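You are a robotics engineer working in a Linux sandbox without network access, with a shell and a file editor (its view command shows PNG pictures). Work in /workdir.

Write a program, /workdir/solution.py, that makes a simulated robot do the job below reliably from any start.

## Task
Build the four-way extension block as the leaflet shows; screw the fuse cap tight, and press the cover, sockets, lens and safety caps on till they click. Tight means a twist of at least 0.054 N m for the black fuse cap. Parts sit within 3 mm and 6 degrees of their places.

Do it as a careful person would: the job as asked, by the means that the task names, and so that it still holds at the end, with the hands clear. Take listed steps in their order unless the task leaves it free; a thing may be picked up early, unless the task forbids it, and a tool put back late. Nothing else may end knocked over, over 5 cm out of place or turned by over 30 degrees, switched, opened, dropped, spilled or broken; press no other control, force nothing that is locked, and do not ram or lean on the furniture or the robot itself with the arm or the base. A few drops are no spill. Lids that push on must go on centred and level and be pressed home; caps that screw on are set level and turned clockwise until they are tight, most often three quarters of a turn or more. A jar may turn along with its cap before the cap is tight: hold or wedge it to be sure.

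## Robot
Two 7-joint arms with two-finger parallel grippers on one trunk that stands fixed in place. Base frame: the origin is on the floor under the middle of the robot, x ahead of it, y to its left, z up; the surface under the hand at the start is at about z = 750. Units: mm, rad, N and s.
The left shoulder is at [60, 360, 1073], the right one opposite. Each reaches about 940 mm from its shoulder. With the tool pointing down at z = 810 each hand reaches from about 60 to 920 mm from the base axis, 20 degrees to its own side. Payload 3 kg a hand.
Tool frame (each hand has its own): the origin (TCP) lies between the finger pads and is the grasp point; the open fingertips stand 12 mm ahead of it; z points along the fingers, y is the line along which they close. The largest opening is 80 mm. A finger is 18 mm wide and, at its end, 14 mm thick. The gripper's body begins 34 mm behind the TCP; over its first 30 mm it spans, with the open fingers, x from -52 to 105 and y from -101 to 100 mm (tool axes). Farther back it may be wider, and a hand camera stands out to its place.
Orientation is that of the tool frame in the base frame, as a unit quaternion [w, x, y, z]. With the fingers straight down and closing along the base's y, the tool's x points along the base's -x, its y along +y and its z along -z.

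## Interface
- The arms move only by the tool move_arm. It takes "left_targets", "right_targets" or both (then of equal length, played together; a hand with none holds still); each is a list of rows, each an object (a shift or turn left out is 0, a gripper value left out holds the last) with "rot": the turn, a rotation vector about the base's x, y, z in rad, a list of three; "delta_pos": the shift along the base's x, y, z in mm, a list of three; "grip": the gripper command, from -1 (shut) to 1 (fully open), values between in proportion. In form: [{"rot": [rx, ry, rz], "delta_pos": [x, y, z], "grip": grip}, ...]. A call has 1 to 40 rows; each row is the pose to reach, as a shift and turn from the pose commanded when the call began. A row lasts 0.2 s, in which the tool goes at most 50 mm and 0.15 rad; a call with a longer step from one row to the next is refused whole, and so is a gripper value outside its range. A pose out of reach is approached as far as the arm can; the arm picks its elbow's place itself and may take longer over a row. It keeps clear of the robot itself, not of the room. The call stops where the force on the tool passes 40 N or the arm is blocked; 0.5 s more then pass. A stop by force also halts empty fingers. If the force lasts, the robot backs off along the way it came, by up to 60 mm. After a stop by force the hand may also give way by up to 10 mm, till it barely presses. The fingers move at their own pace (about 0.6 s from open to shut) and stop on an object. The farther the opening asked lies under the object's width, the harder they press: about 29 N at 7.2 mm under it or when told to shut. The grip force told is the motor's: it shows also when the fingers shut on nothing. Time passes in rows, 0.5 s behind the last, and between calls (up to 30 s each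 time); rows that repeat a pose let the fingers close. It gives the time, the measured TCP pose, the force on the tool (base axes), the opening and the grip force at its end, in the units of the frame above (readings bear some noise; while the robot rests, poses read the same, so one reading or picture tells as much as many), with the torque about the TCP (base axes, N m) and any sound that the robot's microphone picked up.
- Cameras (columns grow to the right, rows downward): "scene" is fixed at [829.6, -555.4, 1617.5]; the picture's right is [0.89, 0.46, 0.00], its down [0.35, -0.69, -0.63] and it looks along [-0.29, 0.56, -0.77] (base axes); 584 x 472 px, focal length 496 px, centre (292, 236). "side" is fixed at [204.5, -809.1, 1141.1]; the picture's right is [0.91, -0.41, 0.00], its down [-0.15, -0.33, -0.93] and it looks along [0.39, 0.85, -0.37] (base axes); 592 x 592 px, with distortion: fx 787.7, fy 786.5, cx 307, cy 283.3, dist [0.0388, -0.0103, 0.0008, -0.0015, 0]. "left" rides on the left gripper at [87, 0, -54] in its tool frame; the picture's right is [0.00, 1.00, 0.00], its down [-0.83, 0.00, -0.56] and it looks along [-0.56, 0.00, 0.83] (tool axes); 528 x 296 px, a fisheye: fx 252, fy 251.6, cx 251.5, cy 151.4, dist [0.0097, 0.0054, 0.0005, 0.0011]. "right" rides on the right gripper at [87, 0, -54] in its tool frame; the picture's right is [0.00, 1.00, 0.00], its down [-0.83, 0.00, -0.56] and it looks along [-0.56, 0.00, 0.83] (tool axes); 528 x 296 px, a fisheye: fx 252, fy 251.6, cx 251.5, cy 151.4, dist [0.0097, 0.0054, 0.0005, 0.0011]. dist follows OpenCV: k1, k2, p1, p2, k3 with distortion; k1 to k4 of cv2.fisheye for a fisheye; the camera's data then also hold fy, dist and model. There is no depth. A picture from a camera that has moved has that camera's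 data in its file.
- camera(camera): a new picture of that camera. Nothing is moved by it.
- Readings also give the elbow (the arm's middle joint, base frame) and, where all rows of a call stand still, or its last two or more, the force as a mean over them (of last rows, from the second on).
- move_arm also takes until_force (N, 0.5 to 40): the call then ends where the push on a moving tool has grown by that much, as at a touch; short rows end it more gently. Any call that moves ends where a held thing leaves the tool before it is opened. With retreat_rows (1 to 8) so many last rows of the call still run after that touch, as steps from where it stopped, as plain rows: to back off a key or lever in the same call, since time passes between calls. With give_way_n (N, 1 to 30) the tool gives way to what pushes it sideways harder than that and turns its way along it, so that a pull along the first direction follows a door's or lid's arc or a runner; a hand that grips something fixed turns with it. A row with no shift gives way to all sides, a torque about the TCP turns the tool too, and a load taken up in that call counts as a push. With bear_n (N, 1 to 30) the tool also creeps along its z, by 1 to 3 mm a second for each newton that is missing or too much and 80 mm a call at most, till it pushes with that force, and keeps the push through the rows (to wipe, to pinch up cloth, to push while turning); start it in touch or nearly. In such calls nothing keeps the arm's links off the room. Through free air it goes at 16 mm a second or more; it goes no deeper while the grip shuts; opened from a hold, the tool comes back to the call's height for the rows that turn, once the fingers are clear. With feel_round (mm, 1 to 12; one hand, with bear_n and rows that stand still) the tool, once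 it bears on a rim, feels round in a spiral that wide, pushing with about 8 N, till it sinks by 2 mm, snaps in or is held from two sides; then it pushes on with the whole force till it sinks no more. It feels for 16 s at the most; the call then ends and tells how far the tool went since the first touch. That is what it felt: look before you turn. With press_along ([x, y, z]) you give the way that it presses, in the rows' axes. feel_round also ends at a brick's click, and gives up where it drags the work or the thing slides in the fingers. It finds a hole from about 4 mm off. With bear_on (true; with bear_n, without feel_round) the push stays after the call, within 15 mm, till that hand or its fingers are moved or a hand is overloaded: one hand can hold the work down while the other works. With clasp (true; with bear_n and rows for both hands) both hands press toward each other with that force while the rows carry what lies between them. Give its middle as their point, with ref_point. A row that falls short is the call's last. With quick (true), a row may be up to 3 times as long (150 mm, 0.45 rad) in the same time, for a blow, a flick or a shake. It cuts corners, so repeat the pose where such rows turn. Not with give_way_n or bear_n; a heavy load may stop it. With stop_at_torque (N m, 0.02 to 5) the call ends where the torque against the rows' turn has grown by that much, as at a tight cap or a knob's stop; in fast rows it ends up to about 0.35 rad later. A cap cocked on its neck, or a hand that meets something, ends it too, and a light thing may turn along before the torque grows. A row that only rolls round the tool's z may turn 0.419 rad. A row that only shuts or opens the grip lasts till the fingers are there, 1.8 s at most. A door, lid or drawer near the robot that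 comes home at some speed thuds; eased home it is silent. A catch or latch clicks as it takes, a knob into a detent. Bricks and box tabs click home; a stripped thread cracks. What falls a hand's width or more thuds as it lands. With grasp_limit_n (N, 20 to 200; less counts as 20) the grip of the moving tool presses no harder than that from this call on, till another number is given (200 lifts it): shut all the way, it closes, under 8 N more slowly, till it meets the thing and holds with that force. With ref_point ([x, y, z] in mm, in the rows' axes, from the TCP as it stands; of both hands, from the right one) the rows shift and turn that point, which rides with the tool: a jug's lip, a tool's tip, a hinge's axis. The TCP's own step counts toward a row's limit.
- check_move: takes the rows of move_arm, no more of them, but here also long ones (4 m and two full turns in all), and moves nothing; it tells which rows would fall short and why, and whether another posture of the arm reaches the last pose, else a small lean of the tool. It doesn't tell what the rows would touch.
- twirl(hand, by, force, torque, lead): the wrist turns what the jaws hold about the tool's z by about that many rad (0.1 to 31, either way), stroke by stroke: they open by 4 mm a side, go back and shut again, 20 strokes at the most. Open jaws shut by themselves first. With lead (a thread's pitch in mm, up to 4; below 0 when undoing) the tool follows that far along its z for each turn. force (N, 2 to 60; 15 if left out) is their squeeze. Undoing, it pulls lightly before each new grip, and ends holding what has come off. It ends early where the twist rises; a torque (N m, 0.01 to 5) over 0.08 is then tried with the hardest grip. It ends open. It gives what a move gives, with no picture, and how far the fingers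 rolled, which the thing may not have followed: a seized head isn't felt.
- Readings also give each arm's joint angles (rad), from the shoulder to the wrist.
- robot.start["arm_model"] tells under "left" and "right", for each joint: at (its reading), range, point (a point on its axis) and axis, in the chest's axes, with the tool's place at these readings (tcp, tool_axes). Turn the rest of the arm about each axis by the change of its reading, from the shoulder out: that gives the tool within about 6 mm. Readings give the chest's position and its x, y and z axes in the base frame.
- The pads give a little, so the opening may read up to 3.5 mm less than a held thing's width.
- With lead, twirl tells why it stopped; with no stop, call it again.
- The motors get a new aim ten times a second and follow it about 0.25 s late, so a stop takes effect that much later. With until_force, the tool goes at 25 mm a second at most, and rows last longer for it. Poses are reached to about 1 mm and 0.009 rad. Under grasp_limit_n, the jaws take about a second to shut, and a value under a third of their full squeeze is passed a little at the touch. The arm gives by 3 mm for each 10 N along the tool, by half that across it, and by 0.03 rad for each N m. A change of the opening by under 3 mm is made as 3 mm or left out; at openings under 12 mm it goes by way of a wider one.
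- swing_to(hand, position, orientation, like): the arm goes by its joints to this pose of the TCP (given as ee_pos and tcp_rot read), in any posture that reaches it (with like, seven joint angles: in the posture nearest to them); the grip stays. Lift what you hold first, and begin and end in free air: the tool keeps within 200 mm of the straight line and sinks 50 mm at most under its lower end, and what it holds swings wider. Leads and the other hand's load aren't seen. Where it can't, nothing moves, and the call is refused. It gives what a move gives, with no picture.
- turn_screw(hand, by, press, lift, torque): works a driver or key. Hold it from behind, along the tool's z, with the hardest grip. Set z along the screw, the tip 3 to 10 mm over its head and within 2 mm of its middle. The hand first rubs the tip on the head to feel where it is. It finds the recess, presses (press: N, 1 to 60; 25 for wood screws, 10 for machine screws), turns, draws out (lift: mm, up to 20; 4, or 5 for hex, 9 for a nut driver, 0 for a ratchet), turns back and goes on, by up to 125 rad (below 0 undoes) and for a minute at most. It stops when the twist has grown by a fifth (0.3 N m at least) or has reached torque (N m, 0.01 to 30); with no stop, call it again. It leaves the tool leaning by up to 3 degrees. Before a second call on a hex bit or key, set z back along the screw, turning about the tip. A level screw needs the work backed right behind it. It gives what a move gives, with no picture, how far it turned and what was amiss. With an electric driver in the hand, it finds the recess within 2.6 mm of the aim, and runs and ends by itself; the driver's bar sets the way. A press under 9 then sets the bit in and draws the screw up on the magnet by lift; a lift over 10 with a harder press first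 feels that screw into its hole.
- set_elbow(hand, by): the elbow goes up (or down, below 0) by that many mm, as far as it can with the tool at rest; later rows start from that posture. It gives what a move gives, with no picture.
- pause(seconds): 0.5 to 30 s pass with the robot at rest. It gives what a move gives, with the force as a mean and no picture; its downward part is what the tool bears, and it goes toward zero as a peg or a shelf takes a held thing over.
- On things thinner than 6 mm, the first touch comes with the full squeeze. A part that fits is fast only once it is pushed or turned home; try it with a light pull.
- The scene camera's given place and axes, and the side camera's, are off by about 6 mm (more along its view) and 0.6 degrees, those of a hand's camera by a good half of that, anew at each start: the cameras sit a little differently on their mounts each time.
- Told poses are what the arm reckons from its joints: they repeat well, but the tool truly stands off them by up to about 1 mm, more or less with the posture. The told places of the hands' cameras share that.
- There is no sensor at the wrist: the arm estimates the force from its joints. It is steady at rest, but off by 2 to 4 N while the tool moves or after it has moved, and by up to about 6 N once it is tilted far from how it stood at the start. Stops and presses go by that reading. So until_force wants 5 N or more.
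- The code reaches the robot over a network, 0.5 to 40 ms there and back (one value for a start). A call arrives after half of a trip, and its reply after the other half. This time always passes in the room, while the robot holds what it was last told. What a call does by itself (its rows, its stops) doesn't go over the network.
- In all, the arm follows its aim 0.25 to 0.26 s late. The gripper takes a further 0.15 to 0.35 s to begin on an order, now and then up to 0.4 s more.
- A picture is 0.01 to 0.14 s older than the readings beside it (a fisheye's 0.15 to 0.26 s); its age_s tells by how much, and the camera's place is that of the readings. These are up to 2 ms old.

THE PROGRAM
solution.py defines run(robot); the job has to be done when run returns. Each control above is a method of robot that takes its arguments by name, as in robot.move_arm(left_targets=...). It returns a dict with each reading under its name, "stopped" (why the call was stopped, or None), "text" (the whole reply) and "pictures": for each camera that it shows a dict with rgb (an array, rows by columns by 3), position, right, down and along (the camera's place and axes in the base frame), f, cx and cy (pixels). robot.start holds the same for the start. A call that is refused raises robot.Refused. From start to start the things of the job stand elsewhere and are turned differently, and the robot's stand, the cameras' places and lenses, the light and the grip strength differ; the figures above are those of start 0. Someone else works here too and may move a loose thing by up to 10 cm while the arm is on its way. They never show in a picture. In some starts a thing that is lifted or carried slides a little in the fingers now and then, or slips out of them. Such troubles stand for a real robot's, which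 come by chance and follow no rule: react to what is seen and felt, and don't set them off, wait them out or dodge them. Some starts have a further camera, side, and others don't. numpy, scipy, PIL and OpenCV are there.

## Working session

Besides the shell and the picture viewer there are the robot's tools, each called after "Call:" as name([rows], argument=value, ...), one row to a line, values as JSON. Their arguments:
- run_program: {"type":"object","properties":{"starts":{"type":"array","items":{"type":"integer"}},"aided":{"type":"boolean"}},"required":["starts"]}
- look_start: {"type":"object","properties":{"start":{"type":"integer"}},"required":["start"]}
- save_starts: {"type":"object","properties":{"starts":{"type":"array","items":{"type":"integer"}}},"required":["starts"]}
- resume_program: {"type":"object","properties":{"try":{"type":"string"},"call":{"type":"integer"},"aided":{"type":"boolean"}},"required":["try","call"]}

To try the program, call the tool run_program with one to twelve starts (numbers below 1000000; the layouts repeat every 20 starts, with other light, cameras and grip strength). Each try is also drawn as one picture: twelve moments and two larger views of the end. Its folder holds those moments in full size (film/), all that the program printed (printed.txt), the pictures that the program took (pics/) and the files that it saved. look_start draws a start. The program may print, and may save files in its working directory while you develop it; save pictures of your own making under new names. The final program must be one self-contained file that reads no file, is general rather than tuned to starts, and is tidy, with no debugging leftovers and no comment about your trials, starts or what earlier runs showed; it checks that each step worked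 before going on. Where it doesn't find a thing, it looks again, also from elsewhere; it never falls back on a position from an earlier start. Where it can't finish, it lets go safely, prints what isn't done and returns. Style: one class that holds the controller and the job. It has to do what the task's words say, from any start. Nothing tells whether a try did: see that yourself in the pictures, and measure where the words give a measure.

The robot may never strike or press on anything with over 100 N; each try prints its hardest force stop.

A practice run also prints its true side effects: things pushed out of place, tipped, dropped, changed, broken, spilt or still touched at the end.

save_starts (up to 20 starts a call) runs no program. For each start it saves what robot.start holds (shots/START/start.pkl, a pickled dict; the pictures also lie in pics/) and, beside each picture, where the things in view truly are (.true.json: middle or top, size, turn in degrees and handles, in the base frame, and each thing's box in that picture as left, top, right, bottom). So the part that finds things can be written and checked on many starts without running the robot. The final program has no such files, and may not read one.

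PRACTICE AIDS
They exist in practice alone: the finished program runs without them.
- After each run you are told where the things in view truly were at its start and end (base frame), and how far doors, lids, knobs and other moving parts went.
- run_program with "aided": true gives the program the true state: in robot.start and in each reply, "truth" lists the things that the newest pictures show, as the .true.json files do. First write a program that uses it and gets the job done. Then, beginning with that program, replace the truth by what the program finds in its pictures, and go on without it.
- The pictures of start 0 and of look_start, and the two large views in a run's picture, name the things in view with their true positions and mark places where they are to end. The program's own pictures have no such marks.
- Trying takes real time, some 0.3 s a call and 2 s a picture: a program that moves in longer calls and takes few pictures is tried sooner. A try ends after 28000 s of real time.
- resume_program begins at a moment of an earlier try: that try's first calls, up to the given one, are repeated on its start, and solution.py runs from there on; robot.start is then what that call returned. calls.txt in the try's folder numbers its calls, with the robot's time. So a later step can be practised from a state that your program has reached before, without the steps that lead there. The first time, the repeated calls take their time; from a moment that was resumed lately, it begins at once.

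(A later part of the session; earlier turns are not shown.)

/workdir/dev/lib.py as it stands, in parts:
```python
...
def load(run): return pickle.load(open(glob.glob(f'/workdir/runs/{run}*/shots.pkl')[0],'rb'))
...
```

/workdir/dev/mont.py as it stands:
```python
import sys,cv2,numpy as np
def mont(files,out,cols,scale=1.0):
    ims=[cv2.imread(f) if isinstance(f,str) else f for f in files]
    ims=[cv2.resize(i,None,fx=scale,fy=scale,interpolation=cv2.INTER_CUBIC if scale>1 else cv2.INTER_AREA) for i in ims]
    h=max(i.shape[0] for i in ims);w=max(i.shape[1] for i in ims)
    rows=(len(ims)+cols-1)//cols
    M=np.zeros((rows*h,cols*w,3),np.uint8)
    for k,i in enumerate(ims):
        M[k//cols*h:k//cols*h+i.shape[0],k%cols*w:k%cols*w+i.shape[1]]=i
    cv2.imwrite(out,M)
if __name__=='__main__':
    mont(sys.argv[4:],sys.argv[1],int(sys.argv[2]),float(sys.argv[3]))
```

```bash
cd /workdir && cat dev/lib.py dev/geo.py dev/parts0.py
```

```text
import sys,pickle,glob,time
src=''.join(open(f).read() for f in sorted(glob.glob('/workdir/src/[a-c]_*.py')))
exec(src)
from mont import mont
MOUNT=np.eye(4);_a=unit(np.array([-87,0,128.]));MOUNT[:3,:3]=np.c_[[0,1,0],np.cross(_a,[0,1,0]),_a];MOUNT[:3,3]=[87,0,-54]
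def mkview(p,hand=None,opening=80):
    told=np.eye(4);told[:3,:3]=Rotation.from_matrix(np.c_[p['right'],p['down'],p['along']]).as_matrix();told[:3,3]=p['position']
    img=cv2.GaussianBlur(p['rgb'].astype(np.float32),(0,0),0.6)
    h,w=img.shape[:2];valid=np.zeros((h,w),np.float32);valid[4:-4,4:-4]=1
    if p.get('model')=='fisheye':
        yy,xx=np.mgrid[:h,:w];valid[np.hypot(xx-p['cx'],yy-p['cy'])>1.08*p['f']]=0
    return Record(lens=p,told=told,eye=told.copy(),tool=told@inverse(MOUNT),image=img,valid=valid,hand=hand,opening=opening)
FINGER=shape(solid('black',(20,16),(-9,13),(0,7)),solid('white',(23,24),(-45,-7),(0,16)),pitch=5)
def fingers(v):
    t=inverse(v.eye)@v.tool
    return [(FINGER,t@spin(z=a)@shift(y=v.opening/2)) for a in (0,np.pi)]
def draw(v,items,scale=3,crop=None,gain=1.0):
    im=cv2.resize(np.clip(v.lens['rgb'][...,::-1]*gain,0,255).astype(np.uint8),None,fx=scale,fy=scale,interpolation=cv2.INTER_CUBIC)
    c=None
    for body,T in items:
        e=visible_edges(v,body,inverse(v.eye)@T,fingers(v) if v.hand else [])
        for p,o in zip(e.pixels,e.outline):
            q=np.round((p+.5)*scale-.5).astype(int);cv2.circle(im,tuple(map(int,q)),1,(0,0,255) if o else (255,255,0),-1)
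        if c is None: c=project(v.lens,carry(inverse(v.eye)@T,body.corners.mean(0)))
    if crop: im=cv2.getRectSubPix(im,(int(crop[0]*scale),int(crop[1]*scale)),tuple(map(float,np.round(c*scale))))
    return im[::-1,::-1].copy()
def load(run): return pickle.load(open(glob.glob(f'/workdir/runs/{run}*/shots.pkl')[0],'rb'))
import re
MOUNT[:3,3]=[86.5,0,-53.5]
def loadv(run):
    d=glob.glob(f'/workdir/runs/{run}*')[0];S=load(run)
    L=[(eval(re.search(r' pos (\[.*?\])',l).group(1)),float(re.search(r' op (\S+)',l).group(1))) for l in open(d+'/printed.txt') if ' pos ' in l]
    k=-1;j=0;V={}
    for l in open(d+'/calls.txt'):
        if 'camera' not in l:k+=1
        else:
            v=mkview(S[j]['pic'],S[j]['cam'],L[k][1]);v.tool[:3,3]=L[k][0];v.eye=v.tool@MOUNT;v.tag=S[j]['tag'];v.truth=S[j]['read'].get('truth');V[v.tag]=v;j+=1
    return V,S[-1]
from lib import *
np.set_printoptions(precision=2,suppress=True,linewidth=200)
G0=dict(wall=2.5,H=16,r=7,sw_y=120,sw_ox=31.4,sw_oy=25.4,sw_ix=27.4,sw_iy=21.4,sw_h=13,in_y=142,in_ox=33.4,in_ix=29.4,in_h=13,tube_y=64,tube_d=14,tube_i=7.6,tube_h=33,stop1=44.5,stop2=-150.5,stop_h=11,rib1=36,rib2=-142,rib_h=11,rib_x=7.5,rib_w=6.5,notch=29.4,
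 cH=15,win_y=22,win_x=43,win_w=37,csw_y=120,csw_x=27,csw_w=21,lens_y=92,lens_d=7.6,f_y=64,f_d=15.4)
def base(g):
    g=Record(**g);w=g.wall
    S=[solid('white',(58,330),(0,3),radius=g.r)]
    for s in(1,-1):
        S+=[solid('white',(w,316),(0,g.H),(s*(29-w/2),0)),solid('white',(22-g.notch/2,w),(0,g.H),(s*(11+g.notch/4),165-w/2))]
        S+=[solid('white',(g.rib_w,4),(2,g.rib_h),(s*g.rib_x,y)) for y in (g.rib1,g.rib2)]
    S+=[solid('white',(44,w),(0,g.H),(0,w/2-165))]
    S+=[solid('white',(g.sw_ox,g.sw_oy),(2,g.sw_h),(0,g.sw_y)),solid('window',(g.sw_ix,g.sw_iy),inlay(g.sw_h),(0,g.sw_y))]
    S+=[solid('white',(g.in_ox,2),(2,g.in_h),(0,g.in_y-1))]+[solid('white',((g.in_ox-g.in_ix)/2,21),(2,g.in_h),(s*(g.in_ox+g.in_ix)/4,152)) for s in(1,-1)]
    S+=[disc('black',g.tube_d,(2,g.tube_h),(0,g.tube_y)),disc('hole',g.tube_i,inlay(g.tube_h),(0,g.tube_y))]
    S+=[solid('white',(44,3),(2,g.stop_h),(0,y)) for y in(g.stop1,g.stop2)]
    return shape(*S,pitch=3)
def cover(g):
    g=Record(**g)
    return shape(solid('white',(58,330),(0,g.cH),radius=g.r),*[solid('window',(g.win_x,g.win_w),inlay(g.cH),(0,g.win_y-50*k)) for k in range(4)],solid('window',(g.csw_x,g.csw_w),inlay(g.cH),(0,g.csw_y)),disc('window',g.lens_d,inlay(g.cH),(0,g.lens_y)),disc('window',g.f_d,inlay(g.cH),(0,g.f_y)),pitch=3)
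def calib(V,B,bs,cs,reaches=(8,6,4,3,2,2)):
    def place(u):
        Tb=nudge(shift(*B),u[6:12]);Tc=nudge(Tb@shift(110),np.r_[u[12:14],0,0,0,u[14]])
        E=[inverse(v.tool@nudge(MOUNT,u[:6])) for v in V]
        return [e@Tb for e in E]+[e@Tc for e in E]
    sights=[(v,bs,fingers(v)) for v in V]+[(v,cs,fingers(v)) for v in V]
    f=fit_edges(sights,place,[3,3,3,.01,.01,.01,3,3,.3,.002,.002,.01,1,1,.01],reaches)
    for v in V: v.eye=v.tool@nudge(MOUNT,f.unknowns[:6])
    return f,sights,place
if __name__=='__main__':
    bs,cs=base(G0),cover(G0)
    for r in sorted(glob.glob('/workdir/runs/006*')):
        S=pickle.load(open(r+'/shots.pkl','rb'));B=S[-1]['B']
        for h in HANDS:
            V=[mkview(s['pic'],h) for s in S if s['tag'].startswith(h)]
            t=time.time();f,_,_=calib(V,B,bs,cs);u=f.unknowns
            print(r[-2:],h[0],u[:3],u[3:6]/DEG,'|',u[6:9],u[9:12]/DEG,u[12:14],round(f.quality,2),f.doubt[:3],round(time.time()-t,1))
    mont([draw(v,[(bs,nudge(shift(*B),u[6:12])),(cs,nudge(shift(*B),u[6:12])@shift(110))],1.8) for v in V[2:]],'../tmp/m.png',2)
from geofit import *
def tips(g):
    g=Record(**g);b=shape(*[solid('black',(g.w,g.t),(g.z0,g.z1),(g.x,s*(40+g.t/2))) for s in(1,-1)],pitch=1);b.weights*=np.abs(b.points[:,1])>42;return b
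def inlet(g):
    g=Record(**g);return shape(solid('black',(g.x,g.y),(0,g.h)),*[disc('brass',g.d,(21,g.sh),(k*g.sx,g.sy)) for k in(-1,0,1)])
def switch(g):
    g=Record(**g);return shape(solid('black',(g.x,g.y),(0,g.h)),solid('red',(g.rx,g.ry),(28,g.rh),radius=1))
def rail(c,y):
    def f(g):
        g=Record(**g);return shape(solid(c,(g.x,g.y),(0,g.h),(0,y)),solid('brass',(g.w,g.L),(0,g.t)),*[solid('brass',(g.cx,g.cy),(2,g.ch),(0,k)) for k in(-75,-25,25,75)])
    return f
def fuse(g):
    g=Record(**g);return shape(disc('sand',g.d,(13,g.z)),disc('steel',g.D,(g.z,g.h)),disc('wood',g.cd,(0,g.ch)))
def fcap(g):
    g=Record(**g);return shape(disc('black',g.d,(0,14,(g.h,g.i))))
def lens(g):
    g=Record(**g);return shape(disc('orange',g.d,(6,g.z,(g.z2,g.i2),(g.h,g.i))),disc('wood',g.cd,(-6,g.ch)))
def sock(g):
    g=Record(**g);return shape(solid('grey',(g.x,g.y),(g.z,g.h),radius=g.r),*[disc('hole',g.d,inlay(g.h),(s*g.p,0)) for s in(1,-1)])
def cap(g):
    g=Record(**g);return shape(disc('yellow',g.d,(g.z0,g.z1)),solid('yellow',(g.x,g.y),(12,g.h),radius=1))
P={'inlet':(inlet,dict(x=28,y=20,h=22,d=4,sh=23,sx=8.5,sy=-5.5)),'switch':(switch,dict(x=26,y=20,h=30,rx=21,ry=15,rh=34)),
'brown':(rail('brown',50),dict(x=10,y=16,h=20,w=6,L=190,t=3,cx=4.5,cy=8,ch=11)),'cartridge':(fuse,dict(d=5.6,z=26,D=6.3,h=32,cd=17,ch=13)),'fuse cap':(fcap,dict(d=21,h=17,i=.6)),
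'lens':(lens,dict(d=13,z=14,z2=16.5,i2=1,h=18,i=3,cd=18,ch=6)),'socket':(sock,dict(x=48,y=42,z=6,h=14,r=4,d=6,p=9.5)),'safety':(cap,dict(d=33,z0=10,z1=13,x=24,y=11,h=23))}
P['green']=(rail('green',0),P['brown'][1]);P['blue']=(rail('blue',-50),P['brown'][1])
M=pickle.load(open('mounts.pkl','rb'));RUNS=[f'006_start{n}' for n in (20,23,24,25,28,31)]
D={r:loadv(r) for r in RUNS+['004']}
D['004']=(D['004'][0],D['006_start20'][1])
for r,(A,_) in D.items():
    for v in A.values(): v.eye=v.tool@M[r,v.hand]
def tpose(t): return shift(*t['centre'][:2],t['foot_top_z'][0])@spin(z=(t['yaw']+90)*DEG)
if __name__=='__main__':
    g=dict(w=17,t=9.5,z0=-5.5,z1=9.3,x=0)
    for it in range(4):
        g,b=geofit(g,['w','t','z0','z1'],[tips],[(v,0,inverse(v.eye)@v.tool,[]) for r in RUNS for t,v in D[r][0].items() if 'cal' in t],4)
    print('tips',g,b)
    cols={}
    for key,(b,g) in P.items():
        for it in range(3):
            body=b(g);si=[];err=[];q=[]
            for r,(A,tr) in D.items():
                for t in tr['T']:
                    if key not in t['name'] or t['tilt']: continue
                    T=tpose(t)
                    for v in A.values():
                        c=carry(inverse(v.eye),T[:3,3])
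                        if length(c)>200 or c[2]/length(c)<.93: continue
                        f=fit_edges([(v,body,fingers(v))],lambda u:[inverse(v.eye)@nudge(T,u)],[2,2,.01,1e-4,1e-4,.03])
                        si.append((v,0,inverse(v.eye)@nudge(T,f.unknowns),fingers(v)));err.append(f.unknowns[[0,1,5]]/[1,1,DEG]);q.append(f.quality)
                        if it==2:
                            pts=carry(si[-1][2],body.faces[:,:3]);ok=in_sight(v,pts,[(body,si[-1][2])]+fingers(v))
                            px=pixels_at(v.image,project(v.lens,pts))
                            for ci in np.unique(body.faces[ok,6]):
                                for nm,m in (('top',body.faces[:,5]>.7),('side',body.faces[:,5]<=.7)):
                                    mm=ok&m&(body.faces[:,6]==ci)
                                    if mm.any(): cols.setdefault((COLOUR_NAMES[int(ci)],nm),[]).append((r,v.tag,np.median(px[mm],0)))
            g,bias=geofit(g,list(g),[b],si,2,3.0)
        print(key,g,round(bias,2),len(si),np.mean(err,0),np.std(err,0),np.percentile(q,[0,50]))
    def mat(v):
        p=v.image.reshape(-1,3);m=(p[:,1]>1.04*p[:,0])&(p[:,1]>1.04*p[:,2])&(p[:,1]>30);return np.median(p[m],0)
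    for r in RUNS:
        for h in HANDS:
            m=np.array([mat(v) for v in D[r][0].values() if v.hand==h]);print(r,h,m.mean(0),m.std(0),np.percentile(D[r][0][h+'_cal1'].image.reshape(-1,3),90,axis=0))
    for k,l in cols.items():
        a=np.array([c/mat(D[r][0][t])*[75,105,92] for r,t,c in l]);s=length(a)/np.median(length(a));print(k,np.median(a,0).round(),np.percentile(s,[0,100]),(unit(a).std(0)*100).round(1))
```

```bash
cd /workdir && cat dev/exp_head.py dev/exp_mech.py dev/e2.py dev/e3.py; cat dev/t1.py dev/mont.py dev/summ.py; ls runs/005_start2 runs/005_start2/pics | head -120
```

```text
import numpy as np, cv2, pickle, time
from scipy.spatial.transform import Rotation as Rot
DOWN=np.diag([-1.,1,-1])
def Rz(a): return Rot.from_rotvec([0,0,a]).as_matrix()
def Ry(a): return Rot.from_rotvec([0,a,0]).as_matrix()
def Rx(a): return Rot.from_rotvec([a,0,0]).as_matrix()
rad=np.radians
class X:
    def __init__(s,robot):
        s.r=robot; s.last=robot.start; s.cmd={h:s.pose(h) for h in('left','right')}; s.shots=[]
        s.truth=robot.start.get('truth')
    def pose(s,h):
        q=s.last[h+'_tcp_rot']
        return np.array(s.last[h+'_ee_pos'],float),Rot.from_quat([q[1],q[2],q[3],q[0]]).as_matrix()
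    def rep(s,h,tag=''):
        l=s.last
        extra=[t for t in l['text'].split('\n') if not t.startswith(('left_','right_','chest','time_s','left joints','right joints'))]
        print(tag,h,'t',l['time_s'],'cmd',np.round(s.cmd[h][0],1),'pos',l[h+'_ee_pos'],'F',l[h+'_force'],'T',l[h+'_wrist_torque'],'op',l[h+'_opening'],l[h+'_grasp_force'],l['stopped'],extra)
    def go(s,h,p=None,R=None,grip=None,step=45,rstep=0.14,hold=0,tag='',**kw):
        p0,R0=s.cmd[h]
        p=p0 if p is None else np.array(p,float); R=R0 if R is None else R
        rv=Rot.from_matrix(R@R0.T).as_rotvec()
        n=int(max(1,np.ceil(np.linalg.norm(p-p0)/step),np.ceil(np.linalg.norm(rv)/rstep)))
        rows=[{'delta_pos':((p-p0)*k/n).tolist(),'rot':(rv*k/n).tolist()} for k in list(range(1,n+1))+[n]*hold]
        if grip is not None:
            for r in rows: r['grip']=grip/40-1
        s.last=s.r.move_arm(**{h+'_targets':rows},**kw)
        s.cmd[h]=(p,R)
        s.rep(h,tag)
        if s.last['stopped'] or 'bear_n' in kw or 'give_way_n' in kw: s.cmd[h]=(s.pose(h)[0],R)
        if 'out of reach' in s.last['text']: s.cmd[h]=s.pose(h)
        return s.last
    def rel(s,h,d,**kw): return s.go(h,s.cmd[h][0]+np.array(d,float),**kw)
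    def pic(s,c,tag=''):
        o=s.r.camera(camera=c); p=o['pictures'][c]
        s.shots.append(dict(tag=tag,cam=c,pic=p,read={k:v for k,v in o.items() if k!='pictures'}))
        s.truth=o.get('truth',s.truth)
        return p
    def view(s,h,target,dist,yaw=0,pitch=0,tag=''):
        R=Rz(yaw)@Ry(pitch)@DOWN
        c=np.array(target,float)-dist*(R@np.array([-0.5623,0,0.8269]))
        p=c-R@np.array([87,0,-54.])
        s.go(h,p,R,hold=2,tag=tag); return s.pic(h,tag)
    def save(s): pickle.dump(s.shots,open('shots.pkl','wb'))
def settle(x,h,p,R,n=3,tag='settle'):
    for i in range(n):
        pm,Rm=x.pose(h); e=np.array(p,float)-pm; er=Rot.from_matrix(R@Rm.T).as_rotvec()
        print('   err',np.round(e,2),np.round(er*1000,1))
        if np.linalg.norm(e)<0.25 and np.linalg.norm(er)<0.002: break
        x.go(h,x.cmd[h][0]+e,Rot.from_rotvec(er).as_matrix()@x.cmd[h][1],tag=tag)
def pick(x,h,p,yaw,w,tag,up=60,**kw):
    R=Rz(rad(yaw))@DOWN;p=np.array(p,float)
    x.go(h,p+[0,0,50],R,grip=min(80,w+14),tag=tag+' above');x.pic(h,tag+'_above')
    x.go(h,p,R,step=20,tag=tag+' down');settle(x,h,p,R);x.pic(h,tag+'_open')
    x.go(h,grip=0,tag=tag+' shut',**kw);x.pic(h,tag+'_shut')
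    x.rel(h,[0,0,up],step=20,tag=tag+' lift');x.pic(h,tag+'_held')
def put(x,h,p,yaw,w,tag,over=16,f=8,press=0):
    R=Rz(rad(yaw))@DOWN;p=np.array(p,float)
    x.go(h,p+[0,0,45],R,tag=tag+' carry')
    x.go(h,p+[0,0,over],R,step=20,tag=tag+' over');settle(x,h,p+[0,0,over],R);x.pic(h,tag+'_over')
    x.rel(h,[0,0,-over-4],step=2,until_force=f,tag=tag+' in')
    if press:
        x.go(h,hold=8,bear_n=press,tag=tag+' press')
    x.pic(h,tag+'_in')
    if w:
        x.go(h,grip=w+8,tag=tag+' open')
        x.rel(h,[0,0,45],step=20,tag=tag+' up');x.pic(h,tag+'_done')
def run(robot):
    x=X(robot);B=np.array([580,0,762.])
    x.go('right',[450,-350,1000])
    h='left'
    x.go(h,[500,100,800],grip=0)
    x.go(h,[500,100,768],step=1.5,until_force=6,tag='touch');x.pic(h,'touch')
    for i in range(4): x.rel(h,[0,0,-1],tag='deeper')
    x.rel(h,[0,0,80])
    pick(x,h,[695,340,762+13+12],0,20,'inlet');put(x,h,B+[0,152.5,3+13+12],0,20,'inlet')
    pick(x,h,[735,427,762+19+12],12,26,'switch');put(x,h,B+[0,120,3+19+12],-90,26,'switch')
    for n,X0,dy,dx in (('brown',525,50,-15),('green',575,0,0),('blue',625,-50,15)):
        pick(x,h,[X0,305+dy,768+12+12],0,12,n);put(x,h,B+[dx,-53+dy,5+12+12],0,16,n)
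    pick(x,h,[690,0,762+4+12],-90,58,'cover');put(x,h,B+[0,0,18+4+12],-90,58,'cover',over=22,f=10,press=25)
    pick(x,h,[695,220,762+24+12],0,8,'fuse');put(x,h,B+[0,64,12+24+12],0,8,'fuse',over=25)
    x.go(h,[450,400,1000],DOWN)
    h='right'
    pick(x,h,[700,-220,762+4+12],0,21,'fcap');put(x,h,B+[0,64,33+4+12],0,0,'fcap',over=14)
    x.last=robot.twirl(hand=h,by=12,force=15,torque=0.07,lead=1.5);x.rep(h,'twirl');x.cmd[h]=x.pose(h)
    x.rel(h,[0,0,45],step=20);x.pic(h,'fcap_done')
    x.go(h,R=DOWN)
    pick(x,h,[700,-275,776+12],90,13,'lens');put(x,h,B+[0,92,33+2+12],90,13,'lens',over=10,press=18)
    for p,y in (([535,-230],22),([617,-230],-78),([617,-305],-128)):
        pick(x,h,p+[770+12],90,48,f'sock{y}');put(x,h,B+[0,y,33+1+12],90,48,f'sock{y}',over=10,press=22)
    for p,y in (([535,-380],-78),([617,-380],-128)):
        pick(x,h,p+[779+12],0,11,f'cap{y}');put(x,h,B+[0,y,33+7+5+12],0,11,f'cap{y}',over=13,press=22)
    x.go(h,[560,0,1000],grip=80);x.pic(h,'end')
    x.save()
    for t in x.truth: print(t['name'],t['centre'],t.get('yaw'),t.get('tilt'),t.get('foot_top_z'))
def run(robot):
    x=X(robot)
    T=list(robot.start['truth'])
    c=[t for t in T if 'block cover' in t['name']][0]['centre'];B=np.array([c[0]-110,c[1],762.])
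    def reach(h,p):
        S=np.array([60,360 if h=='left' else -360]);d=p[:2]-S;n=np.linalg.norm(d)
        if n>785: p[:2]=S+d*785/n
        return p
    x.go('right',[420,-400,1030])
    for h,s in (('left',1),('right',-1)):
        for k,(dx,dy) in enumerate(((-30,330),(-130,250))):
            x.go(h,reach(h,B+[dx,s*dy,240]),DOWN,hold=1);x.pic(h,f'{h}_ov{k}')
        for k,(yaw,z) in enumerate(((60,80),(0,150),(-90,80),(-170,110))):
            x.go(h,reach(h,B+[0,s*105,z]),Rz(rad(s*yaw))@DOWN,hold=1);x.pic(h,f'{h}_cal{k}')
        x.go(h,R=DOWN,rstep=.4)
        for k,t in enumerate(T):
            if 'size' not in t or 'base' in t['name'] or 'leaf' in t['name']: continue
            if (t['centre'][1]>=B[1])!=(s>0): continue
            x.go(h,reach(h,np.array([t['centre'][0]+15,t['centre'][1],762+80])),DOWN);x.pic(h,f"{t['name']}#{k}")
        x.go(h,[420,s*400,1030])
    x.shots.append(dict(tag='truth',pic=None,T=T,B=B,start=robot.start))
    x.save()
    print('\n'*2500)
from parts0 import *
import geofit as GF
src=open('geofit.py').read().split("if __name__")[0].replace("+[sg]","+[0*sg]");exec(src)
g=dict(w=17,t=9.5,z0=-5.5,z1=9.3,x=0)
for it in range(4):
    g,b=geofit(g,['w','t','z0','z1'],[tips],[(v,0,inverse(v.eye)@v.tool,[]) for r in RUNS for t,v in D[r][0].items() if 'cal' in t],4)
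print('tips',g,b)
def ortho(v,B,z,xr,yr,s):
    X,Y=np.meshgrid(np.arange(xr[1],xr[0],-1/s),np.arange(yr[1],yr[0],-1/s),indexing='ij')
    im=pixels_at(v.image,project(v.lens,carry(inverse(v.eye),np.stack([X,Y,0*X+z],-1)+B)))[...,::-1].astype(np.uint8).copy()
    for x in range(-200,301,50):
        for y in range(-700,701,50):
            q=(int((yr[1]-y)*s),int((xr[1]-x)*s));cv2.circle(im,q,2,(0,0,255),-1)
            if x%100==0 and y%100==0: cv2.putText(im,f'{x},{y}',q,0,.35,(0,255,255))
    return im
A,tr=D['006_start24']
ims=[ortho(A['left_ov0'],tr['B'],0,(-160,260),(250,670),1.4),ortho(A['right_ov0'],tr['B'],0,(-160,260),(-570,-150),1.4)]
HB=shape(solid('white',(44,202),(-100,-34),radius=8),solid('black',(24,42),(-97,-55),(-40,0)),pitch=4);CB=shape(solid('black',(26,26),(-26,0)),pitch=3)
for s,cam in ((4,'side'),(3,'side'),(2,'scene'),(12,'scene')):
    d=pickle.load(open(f'../shots/{s}/start.pkl','rb'));v=mkview(d['pictures'][cam]);T=mkview(d['pictures']['right']).tool
    ims.append(draw(v,[(HB,T),(CB,T@MOUNT),(tips(g),T)],2.3,(255,255))[::-1,::-1].copy())
mont(ims,'../tmp/m.png',3)
import sys,cv2,numpy as np
def mont(files,out,cols,scale=1.0):
    ims=[cv2.imread(f) if isinstance(f,str) else f for f in files]
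    ims=[cv2.resize(i,None,fx=scale,fy=scale,interpolation=cv2.INTER_CUBIC if scale>1 else cv2.INTER_AREA) for i in ims]
    h=max(i.shape[0] for i in ims);w=max(i.shape[1] for i in ims)
    rows=(len(ims)+cols-1)//cols
    M=np.zeros((rows*h,cols*w,3),np.uint8)
    for k,i in enumerate(ims):
        M[k//cols*h:k//cols*h+i.shape[0],k%cols*w:k%cols*w+i.shape[1]]=i
    cv2.imwrite(out,M)
if __name__=='__main__':
    mont(sys.argv[4:],sys.argv[1],int(sys.argv[2]),float(sys.argv[3]))
import json,glob,pickle,numpy as np,sys
HOME={'black fuse cap':[(120,-220)],'black mains inlet':[(115,340)],'blue contact rail':[(45,305)],'brown contact rail':[(-55,305)],'green contact rail':[(-5,305)],'cartridge fuse':[(115,220)],
'grey socket insert':[(-45,-230),(-45,-305),(37,-230),(37,-305)],'orange pilot lens':[(120,-275)],'red push switch':[(115,275)],'white extension block base':[(0,0)],'white extension block cover':[(110,0)],'yellow safety cap':[(-45,-380),(37,-380)]}
for s in (range(20) if len(sys.argv)<2 else map(int,sys.argv[1:])):
    th={}
    for f in glob.glob(f'shots/{s}/pics/*.true.json'):
        for t in json.load(open(f))['things']:
            th[(t['name'],tuple(t.get('centre',[0])))]=t
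    d=pickle.load(open(f'shots/{s}/start.pkl','rb'))
    b=[dict(t,centre=[t['centre'][0]-110,t['centre'][1]]) for t in th.values() if 'block cover' in t['name']][0]
    print('==',s,len(d['pictures']),'base',b['centre'],b['yaw'],'L',d['left_ee_pos'],'R',d['right_ee_pos'],len(th))
    for k in sorted(th):
        t=th[k]
        if t['name'] not in HOME: print('    ??',t);continue
        r=(t['centre'][0]-b['centre'][0],t['centre'][1]-b['centre'][1])
        if r in HOME[t['name']] and t['yaw']==-90: continue
        print('     ',t['name'],r,t['yaw'],t['tilt'],t['foot_top_z'])
runs/005_start2:
calls.txt
film
film.png
pics
printed.txt
shots.pkl
solution.py

runs/005_start2/pics:
000_left.json
000_left.png
000_right.json
000_right.png
000_scene.json
000_scene.png
000_side.json
000_side.png
005_left.json
005_left.png
013_left.json
013_left.png
018_left.json
018_left.png
020_left.json
020_left.png
023_left.json
023_left.png
029_left.json
029_left.png
032_left.json
032_left.png
035_left.json
035_left.png
037_left.json
037_left.png
043_left.json
043_left.png
045_left.json
045_left.png
047_left.json
047_left.png
054_left.json
054_left.png
057_left.json
057_left.png
060_left.json
060_left.png
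063_left.json
063_left.png
068_left.json
068_left.png
070_left.json
070_left.png
073_left.json
073_left.png
080_left.json
080_left.png
082_left.json
082_left.png
086_left.json
086_left.png
088_left.json
088_left.png
094_left.json
094_left.png
096_left.json
096_left.png
098_left.json
098_left.png
105_left.json
105_left.png
108_left.json
108_left.png
111_left.json
111_left.png
113_left.json
113_left.png
119_left.json
119_left.png
121_left.json
121_left.png
123_left.json
123_left.png
130_left.json
130_left.png
133_left.json
133_left.png
136_left.json
136_left.png
138_left.json
138_left.png
144_left.json
144_left.png
146_left.json
146_left.png
148_left.json
148_left.png
155_left.json
155_left.png
159_left.json
159_left.png
162_left.json
162_left.png
165_left.json
165_left.png
170_left.json
170_left.png
172_left.json
172_left.png
174_left.json
174_left.png
181_left.json
181_left.png
183_left.json
183_left.png
186_left.json
186_left.png
190_right.json
190_right.png
```

View /workdir/start0/pics/000_scene.png

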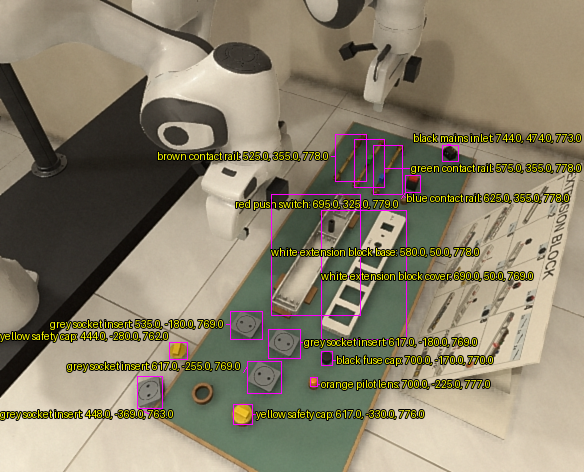

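```bash
cd /workdir/dev && cat > t2.py <<'E'
from lib import *
S=load('006_start24')
ims=[s['pic']['rgb'][::-1,::-1,::-1].copy() for s in S if s['tag'] in('left_ov0','left_ov1','right_ov0','right_ov1','left_cal0','left_cal1')]
S=load('005')
print([s['tag'] for s in S])
ims+=[s['pic']['rgb'][::-1,::-1,::-1].copy() for s in S if s['tag'] in('inlet_over','switch_over','brown_over','cover_over','fuse_over','fcap_over','lens_over','sock22_over','cap-78_over')]
mont(ims,'../tmp/m.png',3)
print({k:(v if k!='rgb' else 0) for k,v in S[0]['pic'].items()})
print(S[0]['read'].keys())
d=pickle.load(open('../shots/3/start.pkl','rb'));print({k:v for k,v in d.items() if k not in('pictures','text')})
E
python3 t2.py; cd ..; python3 dev/summ.py
```

```text
['touch', 'inlet_above', 'inlet_open', 'inlet_shut', 'inlet_held', 'inlet_over', 'inlet_in', 'inlet_done', 'switch_above', 'switch_open', 'switch_shut', 'switch_held', 'switch_over', 'switch_in', 'switch_done', 'brown_above', 'brown_open', 'brown_shut', 'brown_held', 'brown_over', 'brown_in', 'brown_done', 'green_above', 'green_open', 'green_shut', 'green_held', 'green_over', 'green_in', 'green_done', 'blue_above', 'blue_open', 'blue_shut', 'blue_held', 'blue_over', 'blue_in', 'blue_done', 'cover_above', 'cover_open', 'cover_shut', 'cover_held', 'cover_over', 'cover_in', 'cover_done', 'fuse_above', 'fuse_open', 'fuse_shut', 'fuse_held', 'fuse_over', 'fuse_in', 'fuse_done', 'fcap_above', 'fcap_open', 'fcap_shut', 'fcap_held', 'fcap_over', 'fcap_in', 'fcap_done', 'lens_above', 'lens_open', 'lens_shut', 'lens_held', 'lens_over', 'lens_in', 'lens_done', 'sock22_above', 'sock22_open', 'sock22_shut', 'sock22_held', 'sock22_over', 'sock22_in', 'sock22_done', 'sock-78_above', 'sock-78_open', 'sock-78_shut', 'sock-78_held', 'sock-78_over', 'sock-78_in',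 'sock-78_done', 'sock-128_above', 'sock-128_open', 'sock-128_shut', 'sock-128_held', 'sock-128_over', 'sock-128_in', 'sock-128_done', 'cap-78_above', 'cap-78_open', 'cap-78_shut', 'cap-78_held', 'cap-78_over', 'cap-78_in', 'cap-78_done', 'cap-128_above', 'cap-128_open', 'cap-128_shut', 'cap-128_held', 'cap-128_over', 'cap-128_in', 'cap-128_done', 'end']
{'position': array([414.1, 100.4, 827.2]), 'right': array([-1.3e-03,  1.0e+00, -7.0e-04]), 'down': array([0.8289, 0.0015, 0.5594]), 'along': array([ 5.594e-01,  2.000e-04, -8.289e-01]), 'f': 252.0, 'cx': 251.5, 'cy': 151.4, 'fy': 251.6, 'dist': array([0.0097, 0.0054, 0.0005, 0.0011]), 'model': 'fisheye', 'age_s': 0.186, 'rgb': 0}
dict_keys(['stopped', 'text', 'taken', 'truth'])
{'stopped': None, 'time_s': 0.0, 'left_ee_pos': [555.9, 201.3, 1048.2], 'left_tcp_rot': [0.0, 0.0, 1.0, 0.0], 'left_force': [0.0, 0.0, 0.0], 'left_wrist_torque': [0.0, 0.0, 0.0], 'left_opening': 79.9, 'left_grasp_force': 0.0, 'left_joint angles': [0.204, -0.056, 0.105, 2.197, 0.007, 1.002, 0.305], 'left_elbow': [121.0, 339.1, 1393.0], 'right_ee_pos': [595.8, -187.0, 1072.6], 'right_tcp_rot': [0.0, 0.001, 1.0, 0.0], 'right_force': [0.0, 0.0, 0.0], 'right_wrist_torque': [0.0, 0.0, 0.0], 'right_opening': 79.9, 'right_grasp_force': 0.1, 'right_joint angles': [0.232, 0.045, 0.08, 2.007, -0.005, 1.089, 0.318], 'right_elbow': [152.0, -331.0, 1385.1], 'chest position': [-0.0, -0.2, 1073.0], 'chest axes': [[1.0, -0.0002, 0.0], [0.0002, 1.0, 0.0], [0.0, 0.0, 1.0]], 'arm_model': {'left': {'at': [0.20351, -0.0562, 0.10507, 2.19667, 0.00698, 1.00112, 0.30491], 'range': [[-2.86234, 2.86234], [-1.72788, 1.72788], [-2.86234, 2.86234], [0.10472, 3.03687], [-2.86234, 2.86234], [-0.57596, 3.12414], [-3.64774, 2.07694]], 'point': [[60.0, 360.0, 0.0], [60.0, 360.0, 0.0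], [42.6, 363.6, 315.5], [121.1, 338.6, 320.1], [471.8, 227.7, 182.3], [471.8, 227.7, 182.3], [555.7, 201.3, 75.3]], 'axis': [[0.0, 0.0, -1.0], [0.202, 0.9794, 0.0], [0.0549, -0.0113, -0.9984], [0.3035, 0.9528, 0.0059], [-0.8032, 0.2525, 0.5396], [0.2999, 0.954, 0.0], [0.0002, -0.0001, 1.0]], 'slides': [False, False, False, False, False, False, False], 'tcp': [555.7, 201.3, -24.7], 'tool_axes': [[-1.0, -0.0003, 0.0002], [-0.0003, 1.0, 0.0001], [-0.0002, 0.0001, -1.0]]}, 'right': {'at': [0.233, 0.04573, 0.08098, 2.00783, -0.00436, 1.08856, 0.3173], 'range': [[-2.86234, 2.86234], [-1.72788, 1.72788], [-2.86234, 2.86234], [0.10472, 3.03687], [-2.86234, 2.86234], [-0.57596, 3.12414], [-3.64774, 2.07694]], 'point': [[60.0, -360.0, 0.0], [60.0, -360.0, 0.0], [74.0, -356.7, 315.7], [152.4, -331.2, 311.9], [512.3, -214.0, 206.8], [512.3, -214.0, 206.8], [595.9, -186.7, 99.8]], 'axis': [[0.0, 0.0, 1.0], [-0.2308, 0.973, 0.0], [0.0444, 0.0105, 0.999], [-0.3087, 0.9512, 0.0037], [0.842, 0.2751, -0.464], [-0.3107, 0.9505, -0.0002], [-0.0002, -0.0003, -1.0]], 'slides': [False, False, False, False, False, False, False], 'tcp': [595.9, -186.8, -0.2], 'tool_axes': [[-1.0, 0.0015, 0.0002], [0.0015, 1.0, -0.0003], [-0.0002, -0.0003, -1.0]]}}}
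== 0 4 base [580.0, 50.0] -90.0 L [605.0, 303.9, 1017.1] R [526.4, -94.7, 1007.1] 16
      black mains inlet (164.0, 424.0) 57.0 0 [762.0, 785.0]
      grey socket insert (-132.0, -419.0) 45.0 13 [748.0, 777.0]
      yellow safety cap (-136.0, -330.0) -159.0 0 [750.0, 773.0]
== 1 4 base [630.0, 100.0] -90.0 L [499.5, 309.2, 1058.7] R [631.4, -153.7, 1054.2] 16
      black mains inlet (47.0, 430.0) 80.0 0 [762.0, 785.0]
      grey socket insert (-154.0, -302.0) 4.0 0 [750.0, 764.0]
      grey socket insert (-137.0, -379.0) 127.0 4 [750.0, 768.0]
      red push switch (121.0, 433.0) 152.0 0 [762.0, 796.0]
== 2 4 base [580.0, 0.0] -90.0 L [570.5, 232.7, 1009.0] R [635.3, -238.0, 1054.1] 16
      grey socket insert (-143.0, -315.0) -107.0 0 [750.0, 764.0]
      red push switch (155.0, 427.0) 12.0 0 [762.0, 796.0]
== 3 4 base [730.0, 0.0] -90.0 L [555.9, 201.3, 1048.2] R [595.8, -187.0, 1072.6] 16
      black mains inlet (123.0, 429.0) 9.0 0 [762.0, 785.0]
      grey socket insert (-147.0, -298.0) -117.0 0 [750.0, 764.0]
      red push switch (52.0, 431.0) -20.0 0 [762.0, 796.0]
      yellow safety cap (-142.0, -176.0) 18.0 0 [750.0, 773.0]
== 4 4 base [580.0, 50.0] -90.0 L [607.6, 334.4, 1018.6] R [515.9, -168.4, 1094.4] 16
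      black mains inlet (174.0, 419.0) -111.0 0 [762.0, 785.0]
      grey socket insert (-144.0, -358.0) -150.0 0 [750.0, 764.0]
      grey socket insert (-131.0, -255.0) -15.0 17 [749.0, 776.0]
      red push switch (90.0, 440.0) 92.0 0 [762.0, 796.0]
== 5 4 base [580.0, 0.0] -90.0 L [479.9, 284.7, 1092.6] R [505.0, -233.9, 1048.2] 16
      black mains inlet (8.0, 420.0) 128.0 0 [762.0, 785.0]
      green contact rail (-122.0, 56.0) 95.0 0 [750.0, 770.0]
      grey socket insert (-134.0, -285.0) -81.0 4 [750.0, 768.0]
      yellow safety cap (-137.0, -338.0) -95.0 0 [750.0, 773.0]
== 6 4 base [630.0, 0.0] -90.0 L [571.2, 326.0, 1016.8] R [590.0, -254.2, 1036.3] 16
      black mains inlet (106.0, 418.0) 94.0 0 [762.0, 785.0]
      grey socket insert (-134.0, -205.0) 101.0 4 [750.0, 768.0]
      yellow safety cap (-124.0, -441.0) 94.0 0 [750.0, 773.0]
== 7 4 base [680.0, -50.0] -90.0 L [631.8, 271.7, 1018.5] R [504.0, -174.2, 1028.0] 16
      black mains inlet (130.0, 426.0) -125.0 0 [762.0, 785.0]
      grey socket insert (-146.0, -244.0) -85.0 0 [750.0, 764.0]
      yellow safety cap (-142.0, -168.0) 114.0 0 [750.0, 773.0]
== 8 4 base [730.0, 150.0] -90.0 L [483.2, 387.8, 1036.6] R [429.1, -561.3, 1083.3] 16
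      black mains inlet (106.0, 435.0) -138.0 0 [762.0, 785.0]
      grey socket insert (-134.0, -158.0) -101.0 4 [750.0, 768.0]
    ?? {'name': 'grey trousers', 'centre': [594.0, -793.0, 764.0], 'corners': [[932.0, -576.0, 756.0], [640.0, -494.0, 764.0], [392.0, -1195.0, 752.0], [568.0, -1222.0, 756.0]], 'top_z': 802.0, 'own_corners': [[372.0, -1060.0, 752.0], [568.0, -1222.0, 756.0], [804.0, -852.0, 756.0], [932.0, -576.0, 756.0]], 'lies_open': 0.54, 'neck': [884.0, -745.0, 752.0], 'box': [-42, 158, -9, 220]}
      yellow safety cap (-146.0, -380.0) -152.0 0 [750.0, 773.0]
== 9 4 base [580.0, 100.0] -90.0 L [503.2, 381.7, 1014.1] R [509.4, -112.9, 1053.6] 16
      black mains inlet (120.0, 420.0) 16.0 0 [762.0, 785.0]
      grey socket insert (-150.0, -225.0) -172.0 0 [750.0, 764.0]
      grey socket insert (-140.0, -290.0) 80.0 0 [750.0, 764.0]
      yellow safety cap (-132.0, -399.0) 144.0 0 [750.0, 773.0]
== 10 4 base [580.0, -50.0] -90.0 L [557.4, 221.5, 1002.2] R [599.8, -228.8, 1086.6] 16
      black mains inlet (165.0, 422.0) 27.0 0 [762.0, 785.0]
      grey socket insert (-132.0, -221.0) -42.0 13 [749.0, 777.0]
      red push switch (84.0, 429.0) -73.0 0 [762.0, 796.0]
      yellow safety cap (-141.0, -393.0) -62.0 0 [750.0, 773.0]
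== 11 4 base [580.0, 100.0] -90.0 L [584.3, 364.7, 1061.6] R [405.4, -62.6, 1064.3] 16
      black mains inlet (37.0, 440.0) -88.0 0 [762.0, 785.0]
      grey socket insert (-137.0, -221.0) 134.0 4 [750.0, 768.0]
      grey socket insert (-137.0, -143.0) -131.0 4 [750.0, 768.0]
      red push switch (134.0, 419.0) -138.0 0 [762.0, 796.0]
      yellow safety cap (-126.0, -288.0) -47.0 0 [750.0, 773.0]
== 12 4 base [580.0, 0.0] -90.0 L [489.4, 180.3, 1030.5] R [584.3, -237.6, 1025.5] 16
      black mains inlet (89.0, 431.0) 66.0 0 [762.0, 785.0]
      grey socket insert (-146.0, -230.0) 112.0 0 [750.0, 764.0]
      red push switch (148.0, 414.0) 136.0 0 [762.0, 796.0]
      yellow safety cap (-150.0, -349.0) -98.0 0 [750.0, 773.0]
== 13 4 base [680.0, 50.0] -90.0 L [484.1, 222.7, 1065.8] R [633.6, -220.8, 1093.8] 16
      black mains inlet (137.0, 413.0) 7.0 0 [762.0, 785.0]
      grey socket insert (-140.0, -214.0) 15.0 0 [750.0, 764.0]
      red push switch (94.0, 428.0) -163.0 0 [762.0, 796.0]
      yellow safety cap (-142.0, -276.0) -179.0 0 [750.0, 773.0]
== 14 4 base [680.0, 150.0] -90.0 L [405.7, 369.8, 1036.1] R [509.2, -117.1, 1078.4] 16
      black mains inlet (44.0, 433.0) -76.0 0 [762.0, 785.0]
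      grey socket insert (-152.0, -346.0) -31.0 0 [750.0, 764.0]
      grey socket insert (-141.0, -237.0) -99.0 0 [750.0, 764.0]
== 15 4 base [630.0, -50.0] -90.0 L [521.9, 139.7, 1030.8] R [476.0, -224.7, 1062.4] 16
      grey socket insert (-146.0, -186.0) -27.0 0 [750.0, 764.0]
      red push switch (154.0, 411.0) 9.0 0 [762.0, 796.0]
      yellow safety cap (-151.0, -256.0) -97.0 0 [750.0, 773.0]
== 16 4 base [630.0, 150.0] -90.0 L [460.3, 342.0, 1098.8] R [421.5, -573.6, 1054.9] 16
      grey socket insert (-136.0, -362.0) 34.0 4 [750.0, 768.0]
    ?? {'name': 'grey trousers', 'centre': [494.0, -793.0, 764.0], 'corners': [[832.0, -576.0, 756.0], [540.0, -494.0, 764.0], [292.0, -1195.0, 752.0], [468.0, -1222.0, 756.0]], 'top_z': 802.0, 'own_corners': [[272.0, -1060.0, 752.0], [468.0, -1222.0, 756.0], [704.0, -852.0, 756.0], [832.0, -576.0, 756.0]], 'lies_open': 0.54, 'neck': [784.0, -745.0, 752.0], 'box': [-40, 102, -3, 194]}
      yellow safety cap (-142.0, -240.0) -53.0 0 [750.0, 773.0]
== 17 4 base [580.0, 0.0] -90.0 L [570.7, 330.5, 1019.5] R [521.7, -198.8, 1037.3] 16
      black mains inlet (144.0, 426.0) -14.0 0 [762.0, 785.0]
      grey socket insert (-142.0, -226.0) -57.0 0 [750.0, 764.0]
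      yellow safety cap (-127.0, -425.0) 49.0 0 [750.0, 773.0]
== 18 4 base [580.0, 100.0] -90.0 L [458.9, 299.2, 1100.0] R [623.3, -124.1, 1024.4] 16
      black mains inlet (112.0, 427.0) -148.0 0 [762.0, 785.0]
      grey socket insert (-154.0, -144.0) 95.0 0 [750.0, 764.0]
      yellow safety cap (-153.0, -215.0) 112.0 0 [750.0, 773.0]
== 19 4 base [580.0, 100.0] -90.0 L [463.0, 342.1, 1029.6] R [599.7, -164.9, 1107.1] 16
      black mains inlet (76.0, 432.0) 176.0 0 [762.0, 785.0]
      grey socket insert (-144.0, -233.0) -28.0 0 [750.0, 764.0]
      yellow safety cap (-125.0, -333.0) 143.0 0 [750.0, 773.0]
```

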